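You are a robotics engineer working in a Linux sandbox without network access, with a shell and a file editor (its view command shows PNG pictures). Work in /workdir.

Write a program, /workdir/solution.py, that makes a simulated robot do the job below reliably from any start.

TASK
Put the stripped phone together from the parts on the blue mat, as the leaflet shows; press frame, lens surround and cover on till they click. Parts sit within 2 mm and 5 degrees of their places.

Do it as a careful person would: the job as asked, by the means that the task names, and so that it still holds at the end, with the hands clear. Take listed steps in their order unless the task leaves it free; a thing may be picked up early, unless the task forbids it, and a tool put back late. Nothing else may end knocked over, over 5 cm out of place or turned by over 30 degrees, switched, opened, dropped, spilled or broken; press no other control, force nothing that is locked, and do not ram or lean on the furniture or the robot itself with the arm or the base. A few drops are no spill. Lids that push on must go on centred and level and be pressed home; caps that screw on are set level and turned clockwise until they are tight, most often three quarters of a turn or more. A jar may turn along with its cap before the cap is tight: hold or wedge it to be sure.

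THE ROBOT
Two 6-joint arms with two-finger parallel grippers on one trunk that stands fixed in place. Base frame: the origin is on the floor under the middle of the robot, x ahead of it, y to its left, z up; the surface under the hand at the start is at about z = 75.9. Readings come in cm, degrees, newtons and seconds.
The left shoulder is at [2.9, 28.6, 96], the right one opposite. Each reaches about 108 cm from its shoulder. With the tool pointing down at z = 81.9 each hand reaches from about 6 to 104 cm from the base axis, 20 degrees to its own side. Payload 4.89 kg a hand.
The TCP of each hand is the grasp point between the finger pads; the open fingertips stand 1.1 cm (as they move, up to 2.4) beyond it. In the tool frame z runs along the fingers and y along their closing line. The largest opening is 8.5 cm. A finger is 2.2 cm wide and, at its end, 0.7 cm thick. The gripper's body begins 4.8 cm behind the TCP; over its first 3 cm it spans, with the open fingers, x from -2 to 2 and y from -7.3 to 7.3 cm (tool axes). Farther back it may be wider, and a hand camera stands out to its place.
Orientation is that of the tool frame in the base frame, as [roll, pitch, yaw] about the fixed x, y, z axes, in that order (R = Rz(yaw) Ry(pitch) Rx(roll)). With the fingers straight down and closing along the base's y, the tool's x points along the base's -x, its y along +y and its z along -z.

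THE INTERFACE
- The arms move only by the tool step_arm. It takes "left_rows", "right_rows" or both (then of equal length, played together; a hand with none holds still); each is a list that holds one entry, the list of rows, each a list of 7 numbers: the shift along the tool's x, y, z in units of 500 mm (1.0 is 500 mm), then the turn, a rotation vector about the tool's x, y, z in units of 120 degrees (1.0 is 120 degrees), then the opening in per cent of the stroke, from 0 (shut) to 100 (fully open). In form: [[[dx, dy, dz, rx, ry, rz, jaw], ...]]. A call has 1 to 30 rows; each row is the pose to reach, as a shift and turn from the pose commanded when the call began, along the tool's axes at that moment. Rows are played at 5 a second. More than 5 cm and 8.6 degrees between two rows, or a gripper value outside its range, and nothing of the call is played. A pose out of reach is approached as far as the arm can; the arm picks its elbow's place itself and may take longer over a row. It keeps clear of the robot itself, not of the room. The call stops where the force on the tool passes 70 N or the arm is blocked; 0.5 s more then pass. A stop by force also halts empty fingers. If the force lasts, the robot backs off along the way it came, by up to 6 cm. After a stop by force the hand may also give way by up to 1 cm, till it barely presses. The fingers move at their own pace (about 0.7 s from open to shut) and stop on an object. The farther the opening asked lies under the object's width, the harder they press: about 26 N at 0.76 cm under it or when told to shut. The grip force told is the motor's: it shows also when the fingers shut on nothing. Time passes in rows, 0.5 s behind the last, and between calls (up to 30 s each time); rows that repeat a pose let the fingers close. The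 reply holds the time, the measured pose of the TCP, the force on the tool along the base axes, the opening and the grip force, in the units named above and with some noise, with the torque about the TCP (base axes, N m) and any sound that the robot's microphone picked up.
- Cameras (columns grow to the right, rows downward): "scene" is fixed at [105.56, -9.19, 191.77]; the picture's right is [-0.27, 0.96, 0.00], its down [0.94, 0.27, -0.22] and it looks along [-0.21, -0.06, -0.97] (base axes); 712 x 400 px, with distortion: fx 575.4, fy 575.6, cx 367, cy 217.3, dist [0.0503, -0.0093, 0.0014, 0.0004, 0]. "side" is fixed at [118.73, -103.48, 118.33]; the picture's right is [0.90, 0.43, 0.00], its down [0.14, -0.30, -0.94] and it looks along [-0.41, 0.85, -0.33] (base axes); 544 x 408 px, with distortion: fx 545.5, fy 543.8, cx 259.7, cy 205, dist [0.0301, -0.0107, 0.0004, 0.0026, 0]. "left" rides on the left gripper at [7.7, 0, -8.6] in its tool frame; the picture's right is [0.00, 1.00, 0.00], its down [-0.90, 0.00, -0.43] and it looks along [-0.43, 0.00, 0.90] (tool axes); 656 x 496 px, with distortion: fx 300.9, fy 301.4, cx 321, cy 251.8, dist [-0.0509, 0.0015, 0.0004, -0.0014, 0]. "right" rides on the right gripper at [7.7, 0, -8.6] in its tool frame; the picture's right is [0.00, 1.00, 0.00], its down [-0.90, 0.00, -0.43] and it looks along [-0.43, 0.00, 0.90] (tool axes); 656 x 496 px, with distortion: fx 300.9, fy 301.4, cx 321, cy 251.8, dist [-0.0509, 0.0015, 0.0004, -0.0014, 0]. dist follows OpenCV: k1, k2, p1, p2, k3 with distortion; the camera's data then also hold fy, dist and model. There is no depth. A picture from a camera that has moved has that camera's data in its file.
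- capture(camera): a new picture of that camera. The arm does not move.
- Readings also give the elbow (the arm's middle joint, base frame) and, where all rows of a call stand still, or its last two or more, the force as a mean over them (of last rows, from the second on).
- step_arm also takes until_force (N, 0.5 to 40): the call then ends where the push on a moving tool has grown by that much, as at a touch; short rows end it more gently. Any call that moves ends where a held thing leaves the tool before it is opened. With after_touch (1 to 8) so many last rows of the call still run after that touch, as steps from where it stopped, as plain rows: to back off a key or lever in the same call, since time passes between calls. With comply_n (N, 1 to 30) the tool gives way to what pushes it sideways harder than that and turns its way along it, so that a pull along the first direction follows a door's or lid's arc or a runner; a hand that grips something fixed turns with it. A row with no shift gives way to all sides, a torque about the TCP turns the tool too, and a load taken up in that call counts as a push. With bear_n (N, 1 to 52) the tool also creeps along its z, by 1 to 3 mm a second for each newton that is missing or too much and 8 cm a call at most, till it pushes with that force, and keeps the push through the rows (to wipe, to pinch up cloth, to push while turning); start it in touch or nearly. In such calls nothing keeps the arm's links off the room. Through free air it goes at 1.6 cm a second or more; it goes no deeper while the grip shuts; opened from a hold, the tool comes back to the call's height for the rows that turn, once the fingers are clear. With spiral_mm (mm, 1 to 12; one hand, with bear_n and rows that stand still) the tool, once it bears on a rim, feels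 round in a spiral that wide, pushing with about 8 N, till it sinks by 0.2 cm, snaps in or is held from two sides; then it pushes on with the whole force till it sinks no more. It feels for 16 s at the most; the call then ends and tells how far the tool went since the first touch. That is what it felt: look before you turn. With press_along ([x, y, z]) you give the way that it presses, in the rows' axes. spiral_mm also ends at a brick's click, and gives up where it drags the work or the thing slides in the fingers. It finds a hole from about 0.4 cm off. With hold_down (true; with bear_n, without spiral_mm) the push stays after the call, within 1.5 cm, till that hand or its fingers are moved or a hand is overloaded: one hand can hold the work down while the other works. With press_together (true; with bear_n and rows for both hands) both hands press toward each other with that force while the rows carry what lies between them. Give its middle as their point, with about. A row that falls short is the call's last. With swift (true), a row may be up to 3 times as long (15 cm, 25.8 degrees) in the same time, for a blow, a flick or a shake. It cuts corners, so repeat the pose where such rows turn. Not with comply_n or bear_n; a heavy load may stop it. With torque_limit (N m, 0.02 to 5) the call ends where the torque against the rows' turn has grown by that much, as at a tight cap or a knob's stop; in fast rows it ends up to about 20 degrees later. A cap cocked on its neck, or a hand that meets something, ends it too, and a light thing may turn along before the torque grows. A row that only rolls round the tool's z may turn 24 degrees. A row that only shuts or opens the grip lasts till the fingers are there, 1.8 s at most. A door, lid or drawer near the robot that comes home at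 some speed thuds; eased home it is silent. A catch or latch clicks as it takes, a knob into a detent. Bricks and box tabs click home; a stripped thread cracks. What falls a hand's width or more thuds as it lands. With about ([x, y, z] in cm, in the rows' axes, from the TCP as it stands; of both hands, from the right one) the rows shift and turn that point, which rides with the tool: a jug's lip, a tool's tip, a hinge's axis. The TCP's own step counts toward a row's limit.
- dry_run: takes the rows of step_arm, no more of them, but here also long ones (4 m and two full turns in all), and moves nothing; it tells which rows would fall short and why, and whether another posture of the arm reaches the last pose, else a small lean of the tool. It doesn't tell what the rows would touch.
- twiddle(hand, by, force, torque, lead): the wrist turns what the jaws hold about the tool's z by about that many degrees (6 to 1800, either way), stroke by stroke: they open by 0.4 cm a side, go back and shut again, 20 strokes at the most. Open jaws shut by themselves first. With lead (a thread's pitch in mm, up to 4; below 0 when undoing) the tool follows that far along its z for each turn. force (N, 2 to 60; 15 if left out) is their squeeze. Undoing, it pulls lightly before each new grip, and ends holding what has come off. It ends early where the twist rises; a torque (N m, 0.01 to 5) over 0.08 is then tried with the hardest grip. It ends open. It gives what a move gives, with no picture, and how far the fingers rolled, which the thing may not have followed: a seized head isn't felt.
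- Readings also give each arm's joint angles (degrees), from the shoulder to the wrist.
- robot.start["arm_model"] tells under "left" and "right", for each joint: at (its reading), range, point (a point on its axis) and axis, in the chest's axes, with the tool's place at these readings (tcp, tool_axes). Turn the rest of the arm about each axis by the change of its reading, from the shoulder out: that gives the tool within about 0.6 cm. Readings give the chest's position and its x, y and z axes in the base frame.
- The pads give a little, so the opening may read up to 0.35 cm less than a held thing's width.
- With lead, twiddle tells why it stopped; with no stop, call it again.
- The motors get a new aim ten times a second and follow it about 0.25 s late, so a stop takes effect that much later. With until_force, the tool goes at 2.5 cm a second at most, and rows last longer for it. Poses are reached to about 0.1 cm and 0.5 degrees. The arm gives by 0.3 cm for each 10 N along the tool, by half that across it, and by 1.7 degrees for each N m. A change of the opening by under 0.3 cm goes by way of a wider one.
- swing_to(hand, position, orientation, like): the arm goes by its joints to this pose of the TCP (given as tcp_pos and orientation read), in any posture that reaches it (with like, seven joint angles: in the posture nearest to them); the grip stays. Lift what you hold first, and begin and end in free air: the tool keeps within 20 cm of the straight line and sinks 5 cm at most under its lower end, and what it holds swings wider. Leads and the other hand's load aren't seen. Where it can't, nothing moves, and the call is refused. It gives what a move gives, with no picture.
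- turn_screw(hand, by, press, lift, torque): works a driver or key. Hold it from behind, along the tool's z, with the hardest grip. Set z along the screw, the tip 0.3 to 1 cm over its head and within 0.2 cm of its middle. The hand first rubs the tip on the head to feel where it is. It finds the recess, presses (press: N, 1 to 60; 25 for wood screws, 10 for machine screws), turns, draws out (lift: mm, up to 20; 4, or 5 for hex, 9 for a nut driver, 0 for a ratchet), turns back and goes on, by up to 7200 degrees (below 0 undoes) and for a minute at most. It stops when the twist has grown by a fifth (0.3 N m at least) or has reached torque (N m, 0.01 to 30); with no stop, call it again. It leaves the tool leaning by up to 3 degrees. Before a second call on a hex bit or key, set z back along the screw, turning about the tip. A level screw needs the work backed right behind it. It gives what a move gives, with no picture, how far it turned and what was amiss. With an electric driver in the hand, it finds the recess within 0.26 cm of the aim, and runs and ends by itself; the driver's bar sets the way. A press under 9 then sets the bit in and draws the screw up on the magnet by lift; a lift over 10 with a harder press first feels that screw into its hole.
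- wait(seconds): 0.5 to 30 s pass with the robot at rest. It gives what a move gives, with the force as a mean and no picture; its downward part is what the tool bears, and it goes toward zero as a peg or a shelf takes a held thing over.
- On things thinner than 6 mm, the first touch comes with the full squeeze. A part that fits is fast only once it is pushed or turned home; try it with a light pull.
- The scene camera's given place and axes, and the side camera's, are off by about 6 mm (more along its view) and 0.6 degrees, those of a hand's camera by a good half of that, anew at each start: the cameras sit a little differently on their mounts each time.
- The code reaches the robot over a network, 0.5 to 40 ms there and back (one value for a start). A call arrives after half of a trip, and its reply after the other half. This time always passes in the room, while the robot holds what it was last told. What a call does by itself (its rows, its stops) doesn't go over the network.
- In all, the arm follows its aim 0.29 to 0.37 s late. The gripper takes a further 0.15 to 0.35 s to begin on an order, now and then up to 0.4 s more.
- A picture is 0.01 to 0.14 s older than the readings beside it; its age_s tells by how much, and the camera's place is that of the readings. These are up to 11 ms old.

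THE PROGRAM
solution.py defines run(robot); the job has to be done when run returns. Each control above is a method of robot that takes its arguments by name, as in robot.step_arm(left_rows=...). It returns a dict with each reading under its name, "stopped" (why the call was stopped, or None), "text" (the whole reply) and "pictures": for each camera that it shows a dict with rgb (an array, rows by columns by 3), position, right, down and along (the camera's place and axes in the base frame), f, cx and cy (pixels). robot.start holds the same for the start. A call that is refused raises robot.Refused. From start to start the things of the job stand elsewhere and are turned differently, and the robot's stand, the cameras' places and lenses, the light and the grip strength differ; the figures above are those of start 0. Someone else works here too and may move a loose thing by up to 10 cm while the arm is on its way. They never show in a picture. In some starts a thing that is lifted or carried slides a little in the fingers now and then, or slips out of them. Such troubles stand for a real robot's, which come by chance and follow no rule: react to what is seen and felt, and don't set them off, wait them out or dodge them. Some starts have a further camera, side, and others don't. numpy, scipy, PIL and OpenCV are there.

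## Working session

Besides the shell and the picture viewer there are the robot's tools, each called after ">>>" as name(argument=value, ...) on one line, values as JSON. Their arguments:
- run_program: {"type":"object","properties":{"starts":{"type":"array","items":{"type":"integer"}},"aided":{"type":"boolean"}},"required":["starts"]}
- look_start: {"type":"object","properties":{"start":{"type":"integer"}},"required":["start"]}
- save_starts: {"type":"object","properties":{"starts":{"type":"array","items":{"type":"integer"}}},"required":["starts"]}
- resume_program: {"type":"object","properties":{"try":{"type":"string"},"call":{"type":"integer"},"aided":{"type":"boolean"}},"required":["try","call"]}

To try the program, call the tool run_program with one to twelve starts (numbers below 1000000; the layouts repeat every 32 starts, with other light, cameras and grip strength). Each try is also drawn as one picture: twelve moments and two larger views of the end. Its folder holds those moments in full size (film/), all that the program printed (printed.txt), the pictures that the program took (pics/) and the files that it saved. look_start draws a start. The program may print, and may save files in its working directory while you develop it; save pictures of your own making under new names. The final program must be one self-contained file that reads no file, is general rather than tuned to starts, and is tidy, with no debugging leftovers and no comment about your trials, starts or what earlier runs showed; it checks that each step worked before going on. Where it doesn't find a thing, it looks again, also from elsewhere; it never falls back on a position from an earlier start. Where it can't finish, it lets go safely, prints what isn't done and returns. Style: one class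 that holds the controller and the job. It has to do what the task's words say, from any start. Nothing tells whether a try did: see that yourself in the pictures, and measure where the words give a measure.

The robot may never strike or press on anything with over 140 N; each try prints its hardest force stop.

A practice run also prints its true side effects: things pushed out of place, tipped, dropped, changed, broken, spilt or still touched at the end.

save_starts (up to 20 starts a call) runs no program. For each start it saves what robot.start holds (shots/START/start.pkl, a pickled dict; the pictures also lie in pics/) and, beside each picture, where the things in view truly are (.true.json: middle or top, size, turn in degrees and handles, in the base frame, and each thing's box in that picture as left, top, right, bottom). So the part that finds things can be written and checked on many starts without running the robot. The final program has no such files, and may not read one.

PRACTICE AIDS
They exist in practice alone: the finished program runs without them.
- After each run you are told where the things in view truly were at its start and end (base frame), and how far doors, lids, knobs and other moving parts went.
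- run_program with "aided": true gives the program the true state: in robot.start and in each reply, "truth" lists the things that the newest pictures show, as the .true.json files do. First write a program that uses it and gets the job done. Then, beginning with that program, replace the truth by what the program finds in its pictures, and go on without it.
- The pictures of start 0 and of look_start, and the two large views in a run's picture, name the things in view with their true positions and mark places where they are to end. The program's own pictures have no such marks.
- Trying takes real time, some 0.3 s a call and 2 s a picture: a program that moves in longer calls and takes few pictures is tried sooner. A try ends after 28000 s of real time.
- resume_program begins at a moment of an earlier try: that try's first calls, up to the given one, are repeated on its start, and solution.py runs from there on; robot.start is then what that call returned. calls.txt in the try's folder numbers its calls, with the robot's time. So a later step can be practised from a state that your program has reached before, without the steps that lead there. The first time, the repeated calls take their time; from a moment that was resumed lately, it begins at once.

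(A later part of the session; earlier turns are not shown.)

```bash
cd /workdir; sed -n 1,420p dev/job.py
```

```text
"""Rebuilds the stripped phone on the blue mat with the left arm and its camera.

Lengths are in cm, angles in degrees, poses are 4 x 4 matrices in the base frame. In the frame of a
part, x points to the top end of the phone, y to its left, and the origin is the middle of its underside.
"""
from collections import namedtuple
from functools import cache

import cv2
import numpy as np
from scipy import fft
from scipy.spatial.transform import Rotation

# A rounded rectangle at height z on a part: a flat "mark", the rim of a "hole" or the outline of a "body".
Shape = namedtuple("Shape", "kind x y half_x half_y radius z colour")
# base: the part that carries it; seat: its place there; rim: how high above the seat its pocket begins;
# tips: how high above its underside the fingertips grip; turns: how many ways round it looks the same;
# presses: the spots (x, y, z) where it is pushed home; clicks: whether it snaps in.
Part = namedtuple("Part", "name shapes base seat rim tips turns presses clicks",
                  defaults=(None, None, 0.3, 0.04, 1, (), False))
View = namedtuple("View", "rgb lens camera tool opening")

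BLUE, SHADE, BLACK, DARK = (52, 122, 192), (30, 80, 140), (35, 36, 42), (62, 65, 74)
GREY, SILVER, GOLD, CREAM = (140, 148, 158), (195, 203, 210), (205, 180, 105), (190, 198, 165)

CHASSIS = Part("chassis", (
    Shape("mark", 0, 0, 7.96, 3.56, 0.8, 0.3, GREY),
    Shape("mark", -0.85, 0, 4.1, 2.8, 0.2, 0, DARK),
    Shape("mark", -0.85, -1.5, 3.52, 0.565, 0.15, 0, CREAM),
    Shape("mark", -0.85, 1.5, 3.52, 0.565, 0.15, 0, CREAM),
    Shape("mark", 5.7, -0.8, 1.3, 1.7, 0.2, 0, (200, 130, 70)),
    Shape("mark", 4.86, 2.0, 0.4, 0.4, 0.4, 0, BLACK),
    Shape("mark", 6.61, 2.0, 0.5, 0.5, 0.5, 0, BLACK),
    Shape("mark", -6.05, -2.69, 0.4, 0.4, 0.4, 0, DARK),
    Shape("mark", -6.5, 2.3, 0.8, 0.8, 0.2, 0, (85, 88, 98))))
BOARD = Part("logic board", (
    Shape("body", 0, 0, 2.0, 3.335, 0.6, 0.2, (35, 85, 130)),
    Shape("mark", 0, 2.0, 1.9, 1.01, 0.3, 0.22, BLACK),
    Shape("hole", -0.87, 2.0, 0.64, 0.64, 0.03, 0.22, SHADE),
    Shape("hole", 0.88, 2.0, 0.745, 0.745, 0.03, 0.22, SHADE),
    Shape("mark", 0.54, -2.05, 0.95, 0.845, 0.03, 0.29, SILVER),
    Shape("mark", 0.09, -0.15, 1.3, 0.845, 0.03, 0.29, SILVER),
    Shape("mark", -1.57, -1.9, 0.2, 0.69, 0.03, 0.29, CREAM)),
    CHASSIS, (5.745, 0, 0), presses=((0, -0.15, 0.29),))
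SMALL_CAMERA = Part("small camera", (
    Shape("body", 0, 0, 0.595, 0.595, 0.1, 0.32, BLACK),),
    BOARD, (-0.87, 2.0, 0), turns=4, presses=((0, 0, 0.37),))
LARGE_CAMERA = Part("large camera", (
    Shape("body", 0, 0, 0.705, 0.705, 0.12, 0.34, (115, 125, 130)),
    Shape("mark", 0, 0, 0.555, 0.555, 0.555, 0.365, BLACK)),
    BOARD, (0.88, 2.0, 0), turns=4, presses=((0, 0, 0.37),))
SOCKET = Part("socket board", (
    Shape("body", 0, 0, 1.145, 1.41, 0.15, 0.2, (45, 110, 70)),
    Shape("mark", -0.79, 0.4, 0.34, 0.41, 0.03, 0.355, SILVER),
    Shape("mark", 0.8, -0.1, 0.195, 0.9, 0.03, 0.33, SILVER),
    Shape("mark", -0.71, -0.8, 0.19, 0.19, 0.03, 0.32, GOLD)),
    CHASSIS, (-6.6, -0.375, 0), presses=((0, 0, 0.36),))
MOTOR = Part("vibration motor", (
    Shape("body", 0, 0, 0.62, 0.62, 0.2, 0.37, GOLD),),
    CHASSIS, (-6.05, -2.69, 0), turns=4, presses=((0, 0, 0.39),))
SPEAKER = Part("loudspeaker", (
    Shape("body", 0, 0, 1.145, 1.02, 0.1, 0.37, DARK),
    Shape("mark", 0.3, 0, 0.605, 0.75, 0.03, 0.39, SILVER)),
    CHASSIS, (-6.6, 2.32, 0), tips=0.1, presses=((0, 0, 0.39),))
BATTERY = Part("battery", (
    Shape("body", 0, 0, 4.28, 2.935, 0.2, 0.39, (48, 50, 58)),
    Shape("mark", 3.98, 0, 0.3, 2.92, 0.03, 0.395, (215, 185, 55))),
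    CHASSIS, (-0.85, 0, 0), tips=0.07, presses=((0, 0, 0.39),))
FRAME = Part("inner frame", (
    Shape("body", 0, 0, 8.2, 3.8, 1.0, 0.62, (55, 75, 115)),
    Shape("mark", 0, 0, 8.03, 3.63, 0.85, 0.625, (115, 155, 210)),
    Shape("hole", -1.0, 0, 4.595, 3.63, 0.03, 0.625, SHADE),
    Shape("hole", 5.745, 2.0, 1.735, 1.085, 0.05, 0.625, SHADE),
    Shape("mark", 5.2, -1.0, 0.8, 1.3, 0.2, 0.635, DARK),
    Shape("mark", -7.0, -1.98, 0.355, 0.61, 0.05, 0.635, (185, 205, 230))),
    CHASSIS, (0, 0, -0.1), rim=0.4, tips=0.25, presses=((5.2, -0.5, 0.63), (-6.7, 0, 0.63)), clicks=True)
SURROUND = Part("lens surround", (
    Shape("body", 0, 0, 1.95, 1.3, 0.6, 0.38, (105, 115, 135)),
    Shape("mark", 0, 0, 1.75, 1.1, 0.45, 0.4, (25, 26, 30)),
    Shape("mark", 0.84, 0, 0.735, 0.735, 0.735, 0.435, (95, 125, 170)),
    Shape("mark", 0.84, 0, 0.5, 0.5, 0.5, 0.435, DARK),
    Shape("mark", -0.105, -0.645, 0.17, 0.17, 0.17, 0.4, SILVER)),
    FRAME, (5.745, 2.0, 0.52), rim=0.1, tips=0.09, presses=((0, 0, 0.44),), clicks=True)
COVER = Part("cover", (
    Shape("body", 0, 0, 8.12, 3.72, 1.0, 0.11, (40, 135, 125)),
    Shape("hole", 5.75, 2.0, 1.99, 1.335, 0.6, 0.11, SHADE)),
    FRAME, (0, 0, 0.62), rim=0.0, tips=-0.13, presses=((0, 0, 0.11), (5.5, -1.5, 0.11), (-6, 0, 0.11)), clicks=True)
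LEAFLET = (BOARD, SMALL_CAMERA, LARGE_CAMERA, SOCKET, MOTOR, SPEAKER, BATTERY, FRAME, SURROUND, COVER)

# Heights against the floor of the chassis: the mat, and the pads on it that hold the parts.
MAT_LEVEL, PAD_LEVEL = -1.62, -0.82
MAT_HALF = np.array([12.5, 30.0])
STROKE = 8.5
FINGER_HALF, FINGER_THICK = 1.1, 0.75
SQUEEZE = 0.65
STIFFNESS, TOUCH = 22.0, 2.0
CARRY_LEVEL = 1.7
FIXTURE = Shape("body", 0, 0, 9.3, 4.7, 0, 0.3, GREY)
WORK_CENTRE, WORK_REACH = np.array([72.0, 15.0, 78.1]), (25, 30)
DOWN = np.diag([-1.0, 1.0, -1.0, 1.0])
# How far a fit may take a pose: x, y, z, and the turns about them.
SLIDING = (1.0, 1.0, 1e-3, 1e-3, 1e-3, 10.0)
LEVEL = (1.0, 1.0, 1.0, 1e-3, 1e-3, 10.0)
FREE = (1.0, 1.0, 1.0, 10.0, 10.0, 10.0)


class PhoneRebuild:
    """The arm's controller, the vision and the job."""

    def __init__(self, robot):
        self.robot = robot
        self.reading = robot.start
        self.bias = np.zeros(3)
        self.bias_samples = []
        self.aim = self.tool()
        self.opening = STROKE
        self.mount = self.shift(7.68, 0, -8.58) @ self.turn(y=-25.47) @ self.turn(z=90)
        self.mount_fix = np.eye(4)
        self.poses = {}
        self.pads = []
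        self.done = []
        self.mat = None
        self.clicks = 0

    # ---- geometry

    @staticmethod
    def shift(x=0.0, y=0.0, z=0.0):
        pose = np.eye(4)
        pose[:3, 3] = x, y, z
        return pose

    @staticmethod
    def turn(x=0.0, y=0.0, z=0.0):
        pose = np.eye(4)
        pose[:3, :3] = Rotation.from_rotvec([x, y, z], degrees=True).as_matrix()
        return pose

    @classmethod
    def motion(cls, step):
        return cls.shift(*step[:3]) @ cls.turn(*step[3:])

    @staticmethod
    def offset(pose, goal):
        """Shift and rotation vector from pose to goal, along the axes of pose."""
        change = np.linalg.inv(pose) @ goal
        return np.r_[change[:3, 3], Rotation.from_matrix(change[:3, :3]).as_rotvec(degrees=True)]

    @staticmethod
    def apply(pose, points):
        return np.asarray(points, float) @ pose[:3, :3].T + pose[:3, 3]

    @staticmethod
    def yaw(pose):
        return np.degrees(np.arctan2(pose[1, 0] - pose[0, 1], pose[0, 0] + pose[1, 1]))

    @staticmethod
    def tilt(pose):
        return np.degrees(np.arccos(min(1.0, abs(pose[2, 2]))))

    @classmethod
    def levelled(cls, pose, z=None):
        return cls.shift(pose[0, 3], pose[1, 3], pose[2, 3] if z is None else z) @ cls.turn(z=cls.yaw(pose))

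    @staticmethod
    def fingertip(opening):
        """How far the fingertips stand beyond the TCP."""
        return float(np.sqrt(5.5 ** 2 - (opening / 2 - 0.66) ** 2) - 3.075)

    # ---- the arm

    def tool(self):
        pose = self.shift(*(np.array(self.reading["left_tcp_pos"]) + self.bias))
        pose[:3, :3] = Rotation.from_euler("xyz", self.reading["left_orientation"], degrees=True).as_matrix()
        return pose

    def width(self):
        return self.reading["left_grip_width"]

    def push(self):
        """The upward force on the tool."""
        return self.reading.get("left_mean force", self.reading["left_force"])[2]

    def posture(self, pose):
        """For a pose of the tool: how much farther the arm could stretch, its heading, and its last joint."""
        model = self.robot.start["arm_model"]["left"]
        points, axes = np.array(model["point"]), np.array(model["axis"])
        aside = abs((points[5] - points[0]) @ axes[1])
        links = sum(np.linalg.norm(np.cross(points[b] - points[a], axes[1])) for a, b in ((1, 3), (3, 4)))
        wrist_link = abs((points[6] - points[5]) @ axes[5])
        hand = abs((np.array(model["tcp"]) - points[5]) @ axes[6])
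        wrist = self.apply(pose, (0, 0, -hand)) - points[0] - self.robot.start["chest position"]
        heading = np.arctan2(wrist[1], wrist[0]) + np.arcsin(min(1.0, aside / np.hypot(*wrist[:2])))
        ahead = np.array([np.cos(heading), np.sin(heading), 0.0])
        link = np.cross((ahead[1], -ahead[0], 0.0), pose[:3, 2])
        wrist -= wrist_link * link / np.linalg.norm(link)
        roll = np.arctan2(-link @ pose[:3, 1], -link @ pose[:3, 0])
        return links - np.hypot(wrist @ ahead, wrist[2]), np.degrees(heading), np.degrees(roll)

    def allowed(self, pose):
        """Whether the arm reaches a pose, with the camera clear of what stands beside the mat."""
        slack, _, roll = self.posture(pose)
        camera = self.apply(np.linalg.inv(self.mat) @ pose, self.mount[:3, 3])
        return slack > 0.8 and abs(roll) < 171 and abs(camera[1]) < MAT_HALF[1] + 1

    def twist(self, pose):
        """The turn of the tool about its axis, counted within the range of the last joint, and its lean."""
        near = sum(self.posture(pose)[1:])
        twist = (self.yaw(pose @ DOWN) - near + 180) % 360 - 180 + near
        return twist, Rotation.from_matrix((pose @ DOWN @ self.turn(z=-twist))[:3, :3]).as_rotvec(degrees=True)

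    def line(self, start, goal, step):
        (twist0, lean0), (twist1, lean1) = self.twist(start), self.twist(goal)
        travel = goal[:3, 3] - start[:3, 3]
        angle = abs(twist1 - twist0) + np.linalg.norm(lean1 - lean0)
        count = max(1, int(np.ceil(max(np.linalg.norm(travel) / step, angle / 7.5))))
        return [self.shift(*(start[:3, 3] + share * travel)) @ self.turn(*(lean0 + share * (lean1 - lean0)))
                @ self.turn(z=twist0 + share * (twist1 - twist0)) @ DOWN
                for share in np.arange(1, count + 1) / count]

    def go(self, *goals, opening=None, step=3.0, rest=1):
        """Moves through the goals in straight lines. Tells whether the arm got through unhindered."""
        if opening is not None:
            self.opening = float(np.clip(opening, 0, STROKE))
        path = [self.aim]
        for goal in goals:
            path += self.line(path[-1], goal, step)
        path = path[1:] + [path[-1]] * rest
        for first in range(0, len(path), 30):
            chunk = path[first:first + 30]
            rows = [[*(self.offset(self.aim, pose) / (50, 50, 50, 120, 120, 120)).tolist(),
                     100 * self.opening / STROKE] for pose in chunk]
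            self.reading = self.robot.step_arm(left_rows=[rows])
            self.clicks += self.reading["text"].lower().count("click")
            self.aim = chunk[-1]
            if self.reading["stopped"] or "out of reach" in self.reading["text"]:
                self.aim = self.tool()
                return False
        return True

    def grip(self, opening):
        return self.go(opening=opening, rest=3)

    def travel(self, goal, opening=None):
        """Goes to the goal with the fingertips above everything on the mat."""
        safe = self.mat[2, 3] + CARRY_LEVEL + self.fingertip(1.3)
        rise, over = (self.shift(z=max(0.0, safe - pose[2, 3])) @ pose for pose in (self.aim, goal))
        if opening is not None and rise[2, 3] > self.aim[2, 3] + 0.1 and not self.go(rise, rest=0):
            return False
        return self.go(rise, over, goal, opening=opening)

    def settle(self, goal, across, along, tries=16):
        """The joints stick and slip, so the goal is approached anew till the reading is near enough."""
        trim = np.zeros(3)
        for attempt in range(tries):
            target = self.shift(*trim) @ goal
            self.go(*([self.shift(z=0.3) @ target] if attempt else []), target, step=0.4, rest=2)
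            error = goal[:3, 3] - self.tool()[:3, 3]
            if self.push() > 1.2:
                error[2] = 0
            ease = 1 + max(0, attempt - 7) / 4
            if np.abs(error[:2]).max() < across * ease and abs(error[2]) < along * ease:
                return
            trim += 0.35 * error

    def feel(self, pose, force, depth):
        """Pushes down with the force where a touch is expected, or up to depth lower. Gives the tips' height."""
        self.go(self.shift(z=-force / STIFFNESS) @ pose, step=0.4, rest=3)
        while self.push() < 0.65 * force and self.aim[2, 3] > pose[2, 3] - depth - force / STIFFNESS:
            if not self.go(self.shift(z=-0.06 - (force - self.push()) / STIFFNESS) @ self.aim, step=0.4, rest=3):
                break
        return self.tool()[2, 3] - self.fingertip(self.width())

    # ---- pictures

    def view_of(self, picture, on_hand):
        camera = self.shift(*picture["position"])
        left, _, right = np.linalg.svd(np.column_stack([picture[axis] for axis in ("right", "down", "along")]))
        camera[:3, :3] = left @ right
        lens = (picture["f"], picture.get("fy", picture["f"]), picture["cx"], picture["cy"],
                *picture.get("dist", np.zeros(5)))
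        tool = camera @ np.linalg.inv(self.mount) if on_hand else None
        return View(np.asarray(picture["rgb"], np.float32), lens, camera, tool, self.width())

    def look(self):
        view = self.view_of(self.robot.capture(camera="left")["pictures"]["left"], True)
        self.bias_samples.append(view.tool[:3, 3] - self.reading["left_tcp_pos"])
        bias = np.median(self.bias_samples[-7:], axis=0)
        self.aim = self.shift(*(bias - self.bias)) @ self.aim
        self.bias = bias
        return view

    def eye(self, view):
        return view.camera if view.tool is None else view.camera @ self.mount_fix

    def project(self, view, points, eye=None):
        eye = self.eye(view) if eye is None else eye
        local = (points - eye[:3, 3]) @ eye[:3, :3]
        depth = np.maximum(local[..., 2], 1e-3)
        x, y = np.clip(local[..., 0] / depth, -2, 2), np.clip(local[..., 1] / depth, -2, 2)
        fx, fy, cx, cy, k1, k2, p1, p2, k3 = view.lens
        r2 = x * x + y * y
        gain = 1 + r2 * (k1 + r2 * (k2 + r2 * k3))
        return np.stack([fx * (x * gain + 2 * p1 * x * y + p2 * (r2 + 2 * x * x)) + cx,
                         fy * (y * gain + p1 * (r2 + 2 * y * y) + 2 * p2 * x * y) + cy], axis=-1)

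    def visible(self, view, points):
        """Which points lie in the picture and not behind the gripper."""
        pixels = self.project(view, points)
        seen = ((pixels > 4) & (pixels < np.array(view.rgb.shape[1::-1]) - 5)).all(axis=-1)
        if view.tool is None:
            return seen
        to_tool = np.linalg.inv(view.tool)
        eye = self.apply(to_tool, self.eye(view)[:3, 3])
        ray = self.apply(to_tool, points) - eye
        for plane in (FINGER_HALF, 0.0, -FINGER_HALF):
            share = (plane - eye[0]) / np.minimum(ray[..., 0], -1e-6)
            aside = np.abs(eye[1] + share * ray[..., 1]) - view.opening / 2
            height = self.fingertip(view.opening) - eye[2] - share * ray[..., 2]
            outside = FINGER_THICK + 0.1 + np.interp(height, (0.7, 0.9, 2.5, 3.5), (0, 0.8, 1.2, 6))
            finger = (height > -0.08) & (aside > -0.06) & (aside < outside)
            seen &= ~((share < 1.02) & (finger | (height > 4.4)))
        return seen

    # ---- finding parts

    @staticmethod
    @cache
    def outline(part):
        """Points along the edges of a part: place, outward normal, and index of the shape."""
        spacing = np.clip(part.shapes[0].half_x / 14, 0.06, 0.2)
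        rows = []
        for index, shape in enumerate(part.shapes):
            half = np.array([shape.half_x, shape.half_y])
            if shape.radius >= half.max():
                normals = [(np.cos(angle), np.sin(angle)) for angle in np.arange(20) * np.pi / 10]
                spots = [half * normal for normal in normals]
            else:
                spots, normals = [], []
                for normal in np.array([(1, 0), (0, 1), (-1, 0), (0, -1)]):
                    side = np.abs(normal[::-1])
                    length = half @ side - max(shape.radius, 0.08)
                    for along in np.linspace(-length, length, max(2, int(2 * length / spacing))):
                        spots.append(half * normal + along * side)
                        normals.append(normal)
            rows += [(shape.x + x, shape.y + y, shape.z, *normal, 0, index) for (x, y), normal in zip(spots, normals)]
        rows = np.array(rows)
        return rows[:, :3], rows[:, 3:6], rows[:, 6].astype(int)

    def contour(self, part, pose, view):
        """The edge points of a part that this view shows: a body's near sides show their lower edge."""
        points, normals, index = self.outline(part)
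        points = points.copy()
        sight = self.apply(np.linalg.inv(pose), self.eye(view)[:3, 3]) - points
        facing = (sight * normals).sum(axis=1) / np.abs(sight[:, 2])
        kind = np.array([shape.kind for shape in part.shapes])[index]
        keep = ~((kind == "hole") & (facing < -0.15))
        if self.in_place(part, pose):
            keep &= ~((kind == "body") & (facing > 0.15))
        else:
            points[(kind == "body") & (facing > 0), 2] = 0
        for other in LEAFLET:
            if other.name in self.done and self.covers(other, part):
                place, body = self.seat_in(other, part), other.shapes[0]
                keep &= (np.abs(points[:, :2] - place[:2]) > (body.half_x + 0.1, body.half_y + 0.1)).any(axis=1)
        keep &= self.visible(view, self.apply(pose, points))
        return points[keep], normals[keep]

    @staticmethod
    def covers(other, part):
        return part in (other.base, other.base.base)

    @staticmethod
    def seat_in(other, part):
        return np.add(other.seat, 0 if other.base is part else other.base.seat)

    def edges(self, view, pose, points, normals, reach):
        """Searches the picture across each edge point. Gives pixel, direction and whether an edge is there."""
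        pixels = self.project(view, self.apply(pose, points))
        along = self.project(view, self.apply(pose, points + 0.01 * np.cross((0, 0, 1), normals))) - pixels
        along /= np.linalg.norm(along, axis=1, keepdims=True) + 1e-9
        across = along[:, ::-1] * (1, -1)
        steps = np.arange(-reach - 1, reach + 1.01, 0.25)
        grid = (pixels[:, None, None] + steps[:, None, None] * across[:, None, None]
                + np.array([-1.0, 0, 1])[:, None] * along[:, None, None]).astype(np.float32)
        samples = cv2.remap(view.rgb, grid.reshape(len(pixels), -1, 2), None, cv2.INTER_CUBIC)
        profile = samples.reshape(len(pixels), len(steps), 3, 3).mean(axis=2)
        slope = np.linalg.norm(profile[:, 6:] - profile[:, :-6], axis=2)
        before, here, after, steps = slope[:, :-2], slope[:, 1:-1], slope[:, 2:], steps[4:-4]
        worth = np.sqrt(here) * np.exp(-0.5 * (steps / reach) ** 2) * ((here >= before) & (here > after))
        pick = np.arange(len(pixels)), worth.argmax(axis=1)
        bend = np.minimum(before[pick] - 2 * here[pick] + after[pick], -1e-6)
        distance = steps[pick[1]] + 0.125 * (before[pick] - after[pick]) / bend
        found = (worth[pick] > 0) & (here[pick] > 7)
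        return pixels + np.where(found, distance, 0)[:, None] * across, across, found

    def misfit(self, sightings, pose, mount_fix):
        return np.concatenate([
            ((self.project(view, self.apply(pose, points), view.camera if view.tool is None else view.camera @ mount_fix)
              - pixels) * across).sum(axis=1) for view, points, pixels, across in sightings])

    def fit(self, part, pose, views, spread, reaches=(4, 2.5, 1.5, 1.5), calibrate=False):
        """Fits a part's pose (and the camera's mount) to the edges. Gives it and the share of edges met."""
        prior = np.r_[spread, (0.5, 0.5, 0.5, 0.5, 0.5, 0.5) if calibrate else ()]
        state, start, start_fix, share = np.zeros(len(prior)), pose, self.mount_fix, 0.0

        def unpack(values):
            return start @ self.motion(values[:6]), start_fix @ self.motion(values[6:]) if calibrate else start_fix

        for reach in reaches:
            sightings, total = [], 0
            for view in views:
                points, normals = self.contour(part, pose, view)
                if len(points):
                    pixels, across, found = self.edges(view, pose, points, normals, reach)
                    sightings.append((view, points[found], pixels[found], across[found]))
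                    total += len(points)
            if sum(len(sighting[1]) for sighting in sightings) < 10:
                return pose, 0.0
            for _ in range(4):
```

```bash
cd /workdir; sed -n 420,763p dev/job.py
```

```text
            for _ in range(4):
                error = self.misfit(sightings, *unpack(state))
                slopes = np.column_stack([(self.misfit(sightings, *unpack(state + 1e-3 * unit)) - error) / 1e-3
                                          for unit in np.eye(len(state))])
                weight = 1 / (1 + (error / (0.25 * reach)) ** 2) ** 2
                state -= np.linalg.solve((slopes.T * weight) @ slopes + np.diag(prior ** -2.0),
                                         (slopes.T * weight) @ error + state / prior ** 2)
            pose, self.mount_fix = unpack(state)
            share = (np.abs(self.misfit(sightings, pose, self.mount_fix)) < 0.7).sum() / total
        return pose, share

    def drawing(self, part, yaw, scale, size):
        """A part from above: its colours, its mask, and the doubled directions of its edges."""
        spin = self.turn(z=yaw)
        spots = (np.moveaxis(np.mgrid[-size:size + 1, -size:size + 1], 0, -1) * scale) @ spin[:2, :2]
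        colours, mask = np.zeros((3, *spots.shape[:2])), self.outside(part.shapes[0], spots) < -scale
        for shape in part.shapes:
            cover = np.clip(0.5 - self.outside(shape, spots) / scale, 0, 1)
            colours += cover * (np.reshape(shape.colour, (3, 1, 1)) - colours)
            if shape.kind == "hole":
                mask = mask * (1 - cover)
        points, normals, _ = self.outline(part)
        cells = np.rint(self.apply(spin, points)[:, :2] / scale).astype(int) + size
        doubled = 2 * (np.arctan2(normals[:, 1], normals[:, 0]) + np.radians(yaw))
        edges = np.zeros(mask.shape, complex)
        np.add.at(edges, tuple(cells.T), np.exp(1j * doubled) / len(points))
        return colours, mask / mask.sum(), (edges.real, edges.imag)

    @staticmethod
    def outside(shape, spots):
        """How far spots lie outside a shape, seen from above."""
        x = np.abs(spots[..., 0] - shape.x) - shape.half_x + shape.radius
        y = np.abs(spots[..., 1] - shape.y) - shape.half_y + shape.radius
        return np.hypot(np.maximum(x, 0), np.maximum(y, 0)) + np.minimum(np.maximum(x, y), 0) - shape.radius

    def search(self, part, view, centre, reach):
        """Looks for a part that lies level within reach of the centre. Gives the best (score, pose) pairs."""
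        body = part.shapes[0]
        radius = np.hypot(body.half_x, body.half_y)
        pixel = np.linalg.norm(self.eye(view)[:3, 3] - centre) / view.lens[0]
        scale = max(np.clip(radius / 20, 0.07, 0.28), pixel)
        size = int(radius / scale) + 2
        half = np.ceil(np.broadcast_to(reach, 2) / scale).astype(int) + size
        cells = np.moveaxis(np.mgrid[-half[0]:half[0] + 1, -half[1]:half[1] + 1], 0, -1) * scale + centre[:2]
        ground = np.dstack([cells, np.full(cells.shape[:2], centre[2] + body.z)])
        image = cv2.remap(cv2.GaussianBlur(view.rgb, (0, 0), 0.4 * scale / pixel),
                          self.project(view, ground).astype(np.float32), None, cv2.INTER_LINEAR) * self.exposure(view)
        seen = np.float32(self.visible(view, ground))
        dx, dy = (cv2.Sobel(image, cv2.CV_32F, *order) / 8 for order in ((0, 1), (1, 0)))
        xx, yy, xy = ((a * b).sum(axis=2) for a, b in ((dx, dx), (dy, dy), (dx, dy)))
        layers = np.array([(xx - yy) / (xx + yy + 150), 2 * xy / (xx + yy + 150), *np.moveaxis(-2 * image, 2, 0),
                           (image ** 2).sum(axis=2), np.ones_like(seen)]) * seen
        padded = [fft.next_fast_len(length, True) for length in seen.shape]
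        spectra = fft.rfft2(layers, padded)
        cells = cells[size:-size, size:-size]
        best, best_yaw = np.full(cells.shape[:2], -1.0), np.zeros(cells.shape[:2])
        for yaw in np.arange(0, 360 / part.turns, np.clip(np.degrees(2 * scale / radius), 4, 10)):
            colours, mask, edges = self.drawing(part, yaw, scale, size)
            kernels = fft.rfft2(np.float32([*edges, *(colours * mask), mask, (colours ** 2).sum(axis=0) * mask]),
                                padded).conj()
            terms = spectra * kernels
            sums = fft.irfft2([terms[:2].sum(axis=0), terms[2:].sum(axis=0), spectra[6] * kernels[5]], padded)
            lines, difference, shown = sums[:, :best.shape[0], :best.shape[1]]
            score = lines / np.maximum(shown, 0.7) / (1 + np.maximum(difference, 0) / np.maximum(shown, 0.05) / 110 ** 2)
            score[shown < 0.4] = -1
            best_yaw[score > best] = yaw
            best = np.maximum(best, score)
        found = []
        for _ in range(3):
            cell = np.unravel_index(best.argmax(), best.shape)
            if best[cell] > 0.12:
                found.append((float(best[cell]), self.shift(*cells[cell], centre[2]) @ self.turn(z=best_yaw[cell])))
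            best[np.linalg.norm(cells - cells[cell], axis=2) < body.half_y] = -1
        return found

    @staticmethod
    def exposure(view):
        """The gain that gives the mat its usual brightness."""
        red, green, blue = view.rgb[::4, ::4].reshape(-1, 3).T
        mat = (blue > 1.25 * green) & (green > 1.5 * red) & (blue > 70)
        if mat.sum() < 100:
            return 1.0
        return float(np.clip((BLUE[1] + BLUE[2]) / np.percentile((green + blue)[mat], 60), 0.6, 1.8))

    # ---- setting up

    def find_chassis(self):
        home = self.aim
        for x, y in ((0, 0), (0, 15), (-10, -10), (10, 0)):
            self.go(self.shift(x, y) @ home, step=4)
            scene = self.view_of(self.robot.capture(camera="scene")["pictures"]["scene"], False)
            for view in (self.look(), scene):
                found = self.search(CHASSIS, view, WORK_CENTRE, WORK_REACH)
                if found and found[0][0] > 0.33 and self.calibrate(found[0][1]):
                    return True
        return False

    def calibrate(self, pose):
        """Learns how the camera sits on the hand, from views round the chassis and a touch of its floor."""
        self.mat, views = pose, []
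        self.travel(pose @ self.shift(0, 0, 14) @ DOWN)
        found = self.search(CHASSIS, self.look(), pose[:3, 3], 5)
        if not found or found[0][0] < 0.33:
            return False
        pose = found[0][1]
        for x, y, z, yaw in ((1, 0, 12, 0), (1, 2, 7, 40), (1, 3, 4.5, 90), (5, 0, 4.5, 0), (0, -3, 4.5, -90),
                             (-1, 0, 4, 0)):
            self.go(pose @ self.shift(x, y, z) @ self.turn(z=yaw) @ DOWN)
            views.append(self.look())
            pose, share = self.fit(CHASSIS, pose, views, LEVEL, (8, 5, 3, 1.5), calibrate=len(views) > 1)
            if share < 0.5:
                return False
        floor = pose @ self.shift(CHASSIS.shapes[1].x, 0, self.fingertip(0)) @ DOWN
        self.go(self.shift(z=1.2) @ floor, opening=0, rest=4)
        rise = self.feel(self.shift(z=0.3) @ floor, 5, 1.5) - pose[2, 3]
        self.mount_fix = self.shift(*(rise * views[0].camera[2, :3])) @ self.mount_fix
        self.poses[CHASSIS.name] = self.mat = self.shift(z=rise) @ pose
        return self.push() > TOUCH

    def survey(self):
        """Finds the loose parts in views of the whole mat, the large ones first."""
        stations = []
        for y in (17, 0, -17):
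            target = self.mat @ self.shift(0, y, PAD_LEVEL)
            poses = [target @ self.turn(y=-lean) @ self.shift(2, 0, 15) @ DOWN for lean in range(0, 40, 3)]
            self.travel(next(filter(self.allowed, poses), poses[-1]), opening=STROKE)
            stations.append((self.look(), target[:3, 3]))
        taken = [(FIXTURE, self.mat)]
        for part in sorted(self.loose(), key=lambda part: -part.shapes[0].half_y):
            found = [pair for view, centre in stations for pair in self.search(part, view, centre, 15)]
            self.poses.pop(part.name, None)
            for _, pose in sorted(found, key=lambda pair: -pair[0]):
                if self.clearance([pose[:3, 3]], taken) > 0:
                    self.poses[part.name] = self.upright(part, pose)
                    taken.append((part.shapes[0], pose))
                    break
        self.pads = self.pads or taken

    def loose(self):
        return [part for part in LEAFLET if part.name not in self.done]

    def clearance(self, points, things):
        return min((self.outside(shape, self.apply(np.linalg.inv(pose), points)).min() for shape, pose in things),
                   default=np.inf)

    def neighbours(self, part):
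        return [(other.shapes[0], self.poses[other.name]) for other in self.loose()
                if other is not part and other.name in self.poses]

    def upright(self, part, pose):
        """Of the ways round in which a part looks the same, the one nearest to the phone's."""
        pitch = 360 / part.turns
        return pose @ self.turn(z=pitch * np.round(self.yaw(np.linalg.inv(pose) @ self.mat) / pitch))

    def seat(self, part):
        return self.poses[part.base.name] @ self.shift(*part.seat)

    def in_place(self, part, pose):
        if part.base is None or part.base.name not in self.poses:
            return False
        error = self.offset(self.seat(part), pose)
        return np.hypot(*error[:2]) < 0.18 and abs(error[2]) < 0.15 and np.linalg.norm(error[3:]) < 4.5

    # ---- taking a part

    def grasp(self, part, pose):
        """The best pose of the tool to hold a part, and the part's width there. It leans only for reach."""
        body, options = part.shapes[0], []
        depth = np.clip(pose[2, 3] - self.mat[2, 3] - MAT_LEVEL - 0.03, -0.02, 0.3)
        for side in (0, 180, 90, -90):
            width = 2 * (body.half_x if side % 180 else body.half_y)
            if width > STROKE - 0.6:
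                continue
            tip = self.fingertip(width)
            fingers = [(x, sign * (width / 2 + y), 0) for x in (-1.1, 0, 1.1) for y in (0.2, 1.15) for sign in (-1, 1)]
            room = self.clearance(self.apply(pose @ self.turn(z=side), fingers), self.neighbours(part))
            cost = 5 * bool(side) + 100 * max(0.0, -room)
            reach = self.turn(z=side) @ self.shift(z=max(part.tips, -depth) + tip) @ DOWN
            if self.allowed(self.seat(part) @ reach):
                options.append((cost + abs(self.twist(pose @ reach)[0]) / 15, pose @ reach, width))
            for lean in range(10, 60, 5):
                slope, height = np.tan(np.radians(lean)), depth + body.z / 2
                corner = (min(height / slope, 2 * FINGER_HALF) - height * slope) / 2
                for skew in (0, -10, 10, -20, 20) if width < 3 else (0,):
                    reach = (self.turn(z=side + skew) @ self.shift(corner, 0, -depth) @ self.turn(y=lean)
                             @ self.shift(-FINGER_HALF, 0, tip) @ DOWN)
                    options.append((cost + 30 + lean + 1.5 * abs(skew), pose @ reach, width))
        options.sort(key=lambda option: option[0])
        return next((option[1:] for option in options if self.allowed(option[1])), (None, None))

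    def inspect(self, part):
        """Finds a part from close by, near where it was last seen. Gives its pose, or None."""
        pose = self.poses.get(part.name)
        tool, width = (None, None) if pose is None else self.grasp(part, pose)
        if tool is None:
            return None
        inward = -np.sign(self.offset(self.mat, pose)[1]) * self.mat[:3, 1]
        self.travel(self.shift(*(4 * inward + (-1, 0, 7))) @ tool, opening=width + 3)
        views = [self.look()]
        found = [pair for pair in self.search(part, views[0], pose[:3, 3], 4) if pair[0] > 0.3]
        if not found:
            return None
        pose, _ = self.fit(part, self.upright(part, found[0][1]), views, SLIDING)
        tool, width = self.grasp(part, pose)
        if tool is None:
            return None
        self.travel(self.shift(z=2.8) @ tool, opening=width + 3)
        views.append(self.look())
        pose, share = self.fit(part, pose, views, LEVEL, (12, 8, 4, 2.5, 1.5))
        level = min(self.mat[2, 3] + np.array([MAT_LEVEL, PAD_LEVEL]), key=lambda level: abs(level - pose[2, 3]))
        if abs(level - pose[2, 3]) < 0.3:
            pose, share = self.fit(part, self.levelled(pose, level), views, SLIDING)
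        return pose if share > 0.5 else None

    def pick(self, part, pose):
        """Grips a part and lifts it. Gives its pose in the tool's frame, or None."""
        tool, width = self.grasp(part, pose)
        skew = np.radians(self.yaw(np.linalg.inv(pose) @ tool @ DOWN))
        self.travel(self.shift(z=0.8) @ tool, opening=width * (1 + abs(np.sin(2 * skew)) / 2) + 0.8)
        self.settle(tool, 0.12, 0.025)
        hold = np.linalg.inv(self.tool()) @ pose
        self.grip(width - SQUEEZE)
        if not -0.5 < self.width() - width < 0.15:
            self.let_go()
            return None
        self.go(self.shift(z=1.0) @ self.aim, step=0.5, rest=0)
        hold[1, 3] = 0
        return self.shift(*hold[:3, 3]) @ self.levelled_in_hand(tool, pose)

    def levelled_in_hand(self, tool, pose):
        """The pads turn a part square to them."""
        skew = (self.yaw(np.linalg.inv(pose) @ tool @ DOWN) + 45) % 90 - 45
        square = np.linalg.inv(tool) @ pose @ self.turn(z=skew)
        square[:3, 3] = 0
        return square

    def let_go(self):
        self.grip(self.width() + 0.6)
        self.go(self.shift(z=1.0) @ self.aim, step=0.5, rest=0)

    def free_spot(self, part, hold):
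        """A pose on the bare mat, near the arm, where the part can be set down as it is held."""
        body, pose = part.shapes[0], self.levelled(self.tool() @ hold, self.mat[2, 3] + MAT_LEVEL)
        footprint = [(x, y, 0) for x in np.linspace(-1, 1, 7) * max(body.half_x, FINGER_HALF)
                     for y in np.linspace(-1, 1, 9) * (body.half_y + 1.2)]
        things, options = self.pads + self.neighbours(part), []
        for x in np.arange(-11, 11.1, 0.5):
            for y in np.arange(-22, 22.1, 1.0):
                spot = pose.copy()
                spot[:2, 3] = self.apply(self.mat, (x, y, 0))[:2]
                points = self.apply(spot, footprint)
                edge = (MAT_HALF - np.abs(self.apply(np.linalg.inv(self.mat), points)[:, :2])).min()
                room = min(self.clearance(points, things), edge, 1.5)
                options.append((room - 0.2 * x - 0.02 * np.linalg.norm(spot[:2, 3] - pose[:2, 3]) - 10 * (room < 0.3), spot))
        options.sort(key=lambda option: -option[0])
        return next(spot for _, spot in options if self.allowed(spot @ np.linalg.inv(hold))
                    and self.posture(spot @ self.shift(z=10) @ DOWN)[0] > 2)

    def set_down(self, part, hold):
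        spot = self.free_spot(part, hold)
        self.travel(self.shift(z=0.7) @ spot @ np.linalg.inv(hold))
        self.feel(spot @ np.linalg.inv(hold), TOUCH, 0.3)
        self.let_go()
        self.poses[part.name] = spot

    # ---- putting a part in

    def measure(self, part, near):
        """Looks at a part of the phone from above the seat that is to be filled, and updates its pose."""
        self.travel(near @ self.shift(1.5, 0, 4.8) @ DOWN, opening=STROKE)
        pose, share = self.fit(part, self.poses[part.name], [self.look()], SLIDING, (6, 4, 2.5, 1.5, 1.5))
        if share > 0.45:
            self.poses[part.name] = pose
        return share > 0.45

    def check_hold(self, part, hold):
        """Sees how the part sits in the fingers. Gives its pose in the tool's frame, or None."""
        view = self.look()
        across = np.abs(hold[1, :2])
        spread = (*(0.3 - 0.27 * across), 0.02, *(0.1 + 0.4 * across), 0.5)
        pose, share = self.fit(part, view.tool @ hold, [view], spread)
        return np.linalg.inv(view.tool) @ pose if share > 0.4 else None

    def put_in(self, part, hold):
        """Lowers the held part into its seat as far as the fingers go, and lets go."""
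        seat = self.seat(part)
        self.travel(self.shift(z=part.rim + 1.2) @ seat @ np.linalg.inv(hold))
        seen = self.check_hold(part, hold)
        hold = hold if seen is None else seen
        goal = seat @ np.linalg.inv(hold)
        self.settle(self.shift(z=part.rim + 0.25) @ goal, 0.06, 0.15)
        self.settle(self.shift(z=(0 if part is FRAME else part.rim - part.tips) - 0.08) @ goal, 0.03, 0.1)
        self.let_go()
        self.poses[part.name] = seat

    def press(self, part):
        """Presses a part home with shut fingers. Gives how high it still stands."""
        seat, heights = self.seat(part), []
        for x, y, z in part.presses:
            top = seat @ self.shift(x, y, z + self.fingertip(0)) @ DOWN
            self.travel(self.shift(z=0.7) @ top, opening=0)
            heights.append(self.feel(top, 25 if part.clicks else 5, 0.4) - seat[2, 3] - z)
        return max(heights, key=abs)

    def install(self, part):
        for _ in range(6):
            self.measure(part.base, self.seat(part))
            pose = self.inspect(part)
            if pose is None:
                self.survey()
                continue
            self.poses[part.name] = pose
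            hold = self.pick(part, pose)
            if hold is None:
                continue
            if self.tilt(self.aim) > 5:
                self.set_down(part, hold)
                continue
            self.put_in(part, hold)
            self.measure(part, self.seat(part))
            height = self.press(part)
            self.measure(part, self.seat(part))
            self.done.append(part.name)
            return True
        return False

    def finish(self):
        if self.mat is not None:
            self.go(self.shift(z=3) @ self.aim)
            self.go(self.mat @ self.shift(-10, 5, 22) @ DOWN, opening=STROKE, step=3)
        missing = [part.name for part in self.loose()]
        print("Not in place: " + ", ".join(missing) + "." if missing else "The phone is put together.")

    def run(self):
        if self.find_chassis():
            self.survey()
            for part in self.loose():
                if not self.install(part):
                    break
        self.finish()


def run(robot):
    PhoneRebuild(robot).run()
```

```bash
cd /workdir; cat dev/dbg.py dev/mk.py dev/exp4.py dev/mont.py dev/kin.py; cat dev/cfg.json
```

```text
# ======== debug wrapper (development only)
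import pickle, time, json, os, sys
np.set_printoptions(suppress=True, precision=3, linewidth=220)
CFG = json.load(open('/workdir/dev/cfg.json'))
LOG = []
def log(*a):
    LOG.append(' '.join(str(x) for x in a))
    with open('log.txt', 'a') as f: f.write(LOG[-1] + '\n')
class Proxy:
    def __init__(s, r): s.r = r; s.start = r.start; s.Refused = r.Refused; s.n = 0; s.last = None; s.truth = r.start.get('truth')
    def __getattr__(s, name):
        f = getattr(s.r, name)
        def call(**kw):
            out = f(**kw); s.n += 1
            if out.get('truth'): s.truth = out['truth']
            if name != 'capture':
                with open('steps.txt', 'a') as h:
                    h.write(f"{s.n} t={out.get('clock')} p={out.get('left_tcp_pos')} o={out.get('left_orientation')} F={out.get('left_mean force', out.get('left_force'))} M={out.get('left_moment')} w={out.get('left_grip_width')} g={out.get('left_finger_force')} aim={np.round(s.job.aim[:3,3]-s.job.bias,2)}\n")
                extra = [l for l in out['text'].split('\n') if not any(l.startswith(k) for k in ('left_', 'right_', 'clock', 'chest', 'left joints allow', 'right joints allow'))]
                extra = ' | '.join(l for l in extra if l.strip())
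                if out['stopped'] or extra not in CFG.get('quiet', []): log(f'  [{s.n}] TEXT', out['stopped'], extra[:400])
            return out
        return call
class Debug(PhoneRebuild):
    depth = 0
    def rel(s, pose):
        return None if pose is None else (s.offset(s.mat, pose) if s.mat is not None else s.offset(np.eye(4), pose))
    def say(s, *a): log(f'[{s.robot.n}]' + ' ' * s.depth, *a)
    def look(s):
        v = super().look(); s.k = s.robot.n
        pickle.dump(dict(view=(v.rgb.astype(np.uint8), *v[1:]), state=s.state()), open(f'v{s.k:04d}.pkl', 'wb'))
        if s.robot.truth and s.mat is not None:
            things = s.robot.truth['things'] if isinstance(s.robot.truth, dict) else s.robot.truth
            cur = {t['name']: (t['centre'], t.get('yaw'), t.get('tilt'), t.get('foot_top_z')) for t in things if 'size' in t}
            old = s.__dict__.setdefault('_truth', {})
            for k, t in cur.items():
                if k in old and old[k] != t: s.say('   TRUTH', k, t)
            old.update(cur)
        return v
    def state(s):
        return {k: v for k, v in s.__dict__.items() if k not in ('robot', 'reading', 'depth') and not k.startswith('_')} | {'pads': [(tuple(a), b) for a, b in s.pads]}
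    def fit(s, part, pose, views, spread, *a, **k):
        p, share = super().fit(part, pose, views, spread, *a, **k)
        s.say(f'fit {part.name} v{s.k} n={len(views)} share={share:.2f}', s.rel(p), 'moved', s.offset(pose, p), *(['fix', s.offset(np.eye(4), s.mount_fix)] if k.get('calibrate') else []))
        v = views[-1]; pts, _ = s.contour(part, p, v)
        if len(pts):
            px = s.project(v, s.apply(p, pts)); lo = np.maximum(px.min(0) - 25, 0).astype(int); hi = (px.max(0) + 25).astype(int)
            im = v.rgb[lo[1]:hi[1], lo[0]:hi[0], ::-1].astype(np.uint8); z = max(1, int(640 / max(im.shape)))
            im = cv2.resize(im, None, fx=z, fy=z, interpolation=cv2.INTER_CUBIC)
            for q in px: cv2.circle(im, tuple(np.rint(((q - lo + .5) * z - .5) * 16).astype(int).tolist()), 14, (0, 0, 255), -1, cv2.LINE_AA, 4)
            cv2.imwrite(f'f{s.k:04d}_{part.name.replace(" ", "_")}.jpg', im)
        return p, share
    def search(s, part, view, *a, **k):
        f = super().search(part, view, *a, **k)
        s.say(f'search {part.name}', *[f'{sc:.2f}@{s.rel(p)[[0,1,5]].round(1)}' for sc, p in f])
        return f
    def settle(s, goal, *a, **k):
        n = s.robot.n; r = super().settle(goal, *a, **k)
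        s.say(f'settle x{s.robot.n-n} err', s.tool()[:3, 3] - goal[:3, 3], s.offset(goal, s.tool())[3:], f'F={s.push():.1f}'); return r
    def feel(s, pose, force, *a, **k):
        n = s.robot.n; r = super().feel(pose, force, *a, **k)
        s.say(f'feel({force}) x{s.robot.n-n} tips={r-s.mat[2,3]:.3f} at', s.rel(s.tool())[:2], s.reading.get('left_mean force'), 'clicks', s.clicks); return r
    def grip(s, o, *a, **k):
        r = super().grip(o, *a, **k); s.say(f'grip {o:.2f} -> {s.width()} g={s.reading["left_finger_force"]} F={s.reading.get("left_mean force")} tips={s.tool()[2,3]-s.fingertip(s.width())-s.mat[2,3]:.3f}'); return r
    def install(s, part):
        pickle.dump(dict(state=s.state(), n=s.robot.n, start={k: v for k, v in s.robot.start.items() if k != 'pictures'}), open(f'state_{LEAFLET.index(part)}.pkl', 'wb'))
        s.say('=== INSTALL', part.name, 't', s.reading['clock'])
        if CFG.get('stop') == LEAFLET.index(part): return False
        return super().install(part)
def wrap(name):
    def method(s, *a, **k):
        s.depth += 1; r = getattr(super(Debug, s), name)(*a, **k); s.depth -= 1
        shown = s.offset(np.eye(4), r) if isinstance(r, np.ndarray) and r.shape == (4, 4) else r
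        s.say(name, getattr(a[0], 'name', '') if a else '', '->', shown); return r
    setattr(Debug, name, method)
for name in CFG['wrap']:
    if hasattr(PhoneRebuild, name): wrap(name)
def run(robot):
    t = time.time(); P = Proxy(robot)
    if CFG.get('resume'):
        d = pickle.load(open(CFG['resume'], 'rb')); P.start = d['start']; P.n = d['n']
        J = Debug(P); P.job = J; J.__dict__.update(d['state']); J.pads = [(Shape(*a), b) for a, b in J.pads]
        if 'left_tcp_pos' in robot.start: J.reading = robot.start
        else: J.go()
        if CFG.get('exp'):
            exec(open(CFG['exp']).read(), globals() | {'J': J})
        else:
            for part in J.loose():
                if not J.install(part): break
            J.finish()
    else:
        J = Debug(P); P.job = J; J.run()
    print('calls', P.n, 'clock', J.reading['clock'], 'clicks', J.clicks, f'real {time.time()-t:.0f}s')
import sys,json
cfg=dict(wrap=['calibrate','survey','inspect','pick','set_down','measure','check_hold','put_in','press'],quiet=[''])
for a in sys.argv[1:]:
    if '=' in a:
        k,v=a.split('=',1); cfg[k]=int(v) if v.lstrip('-').isdigit() else v
json.dump(cfg,open('/workdir/dev/cfg.json','w'))
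s=open('/workdir/dev/job.py').read()
if 'final' not in sys.argv: s+=open('/workdir/dev/dbg.py').read()
open('/workdir/solution.py','w').write(s)
part = BATTERY; w = 2*part.shapes[0].half_y
pose = None
for h, n in [(0.13, 25)] + [(-0.68, 3)]*10 + [(0.13, 3)]*6:
    if pose is None:
        pose = J.inspect(part)
        if pose is None: break
        J.poses[part.name] = pose
    tool = pose @ J.shift(z=max(h, J.mat[2,3]+MAT_LEVEL+0.03-pose[2,3]) + J.fingertip(w)) @ DOWN
    J.go(tool, opening=w+0.7, step=0.5)
    J.settle(tool, 0.3, 0.04)
    J.grip(w - 0.65); at = J.tool()
    up = J.shift(z=2.0) @ J.aim
    J.go(up)
    v = J.look(); p, share = PhoneRebuild.fit(J, part, v.tool @ np.linalg.inv(at) @ pose, [v], (1,1,.02,1,3,1), (12, 8, 4, 2.5, 1.5)); hold = np.linalg.inv(v.tool) @ p
    ws = []
    for k in range(n):
        ok = J.go(J.shift(y=2.9) @ up, up, J.shift(x=-2.9) @ up, up, rest=0); ws.append(J.width())
        if not ok or J.width() < w - 0.2: ok = False; break
    J.go(rest=1)
    v = J.look(); p, share = PhoneRebuild.fit(J, part, v.tool @ hold, [v], (1,1,.02,1,3,1), (12, 8, 4, 2.5, 1.5))
    log(f'RESULT h={h} {k} t={J.reading["clock"]} ok={ok} share={share:.2f}', J.offset(v.tool @ hold, p), ws)
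    if ok:
        J.go(at, step=0.5); J.grip(w + 0.7)
    else:
        J.go(J.shift(z=1.5) @ J.aim); pose = None
import sys,cv2,glob,numpy as np
def mont(files,cols,out,crop=None,s=1.0):
    ims=[]
    for f in files:
        im=cv2.imread(f) if isinstance(f,str) else f
        if crop: im=im[crop[1]:crop[3],crop[0]:crop[2]]
        if s!=1: im=cv2.resize(im,None,fx=s,fy=s,interpolation=cv2.INTER_CUBIC if s>1 else cv2.INTER_AREA)
        im=im.copy()
        if isinstance(f,str): cv2.putText(im,f.split('/')[-1][:-4],(4,14),0,0.5,(0,255,255),1)
        ims.append(im)
    H=max(i.shape[0] for i in ims); W=max(i.shape[1] for i in ims)
    ims=[cv2.copyMakeBorder(i,0,H-i.shape[0],0,W-i.shape[1],0) for i in ims]
    while len(ims)%cols: ims.append(np.zeros_like(ims[0]))
    cv2.imwrite(out,np.vstack([np.hstack(ims[i:i+cols]) for i in range(0,len(ims),cols)]))
import numpy as np, json, glob, pickle
from scipy.spatial.transform import Rotation as Rot
DOWN = np.array([[-1.,0,0],[0,1,0],[0,0,-1]])
def Rz(a): return Rot.from_euler('z',a,degrees=True).as_matrix()
def Ry(a): return Rot.from_euler('y',a,degrees=True).as_matrix()
def Rx(a): return Rot.from_euler('x',a,degrees=True).as_matrix()
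def truth(s):
    T={}
    for f in glob.glob(f'/workdir/shots/{s}/pics/*.true.json'):
        for t in json.load(open(f))['things']: T[t['name']]=t
    return T
def ik(h,p,R):
    sg=1 if h=='left' else -1
    B=np.array([6,42.*sg,96]); z=R[:,2]; W2=p-24.2*z; d=W2-B
    r=np.hypot(d[0],d[1]); psi=np.arctan2(d[1],d[0])+sg*np.arcsin(13.4/r)
    e=np.array([np.cos(psi),np.sin(psi),0]); n=np.array([np.sin(psi),-np.cos(psi),0])*sg  # toward the middle
    u=np.cross(n,z)*sg; u/=np.linalg.norm(u)
    W1=W2-10*u; F=W1-12.7*n; a,b=(F-B)@e,F[2]-96; L=np.hypot(a,b)
    slack=81.7-L
    if slack<0: return slack,None
    al=np.arccos((42.5**2+L*L-39.2**2)/(2*42.5*L))+np.arctan2(b,a)
    E=B+42.5*(np.cos(al)*e+[0,0,np.sin(al)])+.7*n
    caps=[(E,F,3.9),(F-2*n,W1,4.1),(W1-1*u,W2,4.1),(W2-2*z,p-13*z,4.1),(p-13*z,p-8.5*z,4.0),
          (p-4*z-5.3*R[:,1],p-4*z+5.3*R[:,1],2.0),(p+R@[7.7,-1,-9.6],p+R@[7.7,1,-9.6],2.2)]
    return slack,caps
def leafpts(lf):
    R=Rz(lf['yaw']); c=np.array([*lf['centre'][:2],75.9])
    X,T=np.meshgrid(np.linspace(-21,21,22),np.linspace(0,1,14))
    P=np.stack([X,-9.65+13.8*T,26.5*T],-1).reshape(-1,3)
    return P@R.T+c
def clear(caps,P):
    m=1e9
    for a,b,r in caps:
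        t=np.clip((P-a)@(b-a)/((b-a)@(b-a)),0,1); m=min(m,np.linalg.norm(P-a-t[:,None]*(b-a),axis=1).min()-r)
    return m
{"wrap": ["calibrate", "survey", "inspect", "pick", "set_down", "measure", "check_hold", "put_in", "press"], "quiet": [""], "resume": "/workdir/runs/009_start5/state_2.pkl", "exp": "/workdir/dev/exp4.py"}
```

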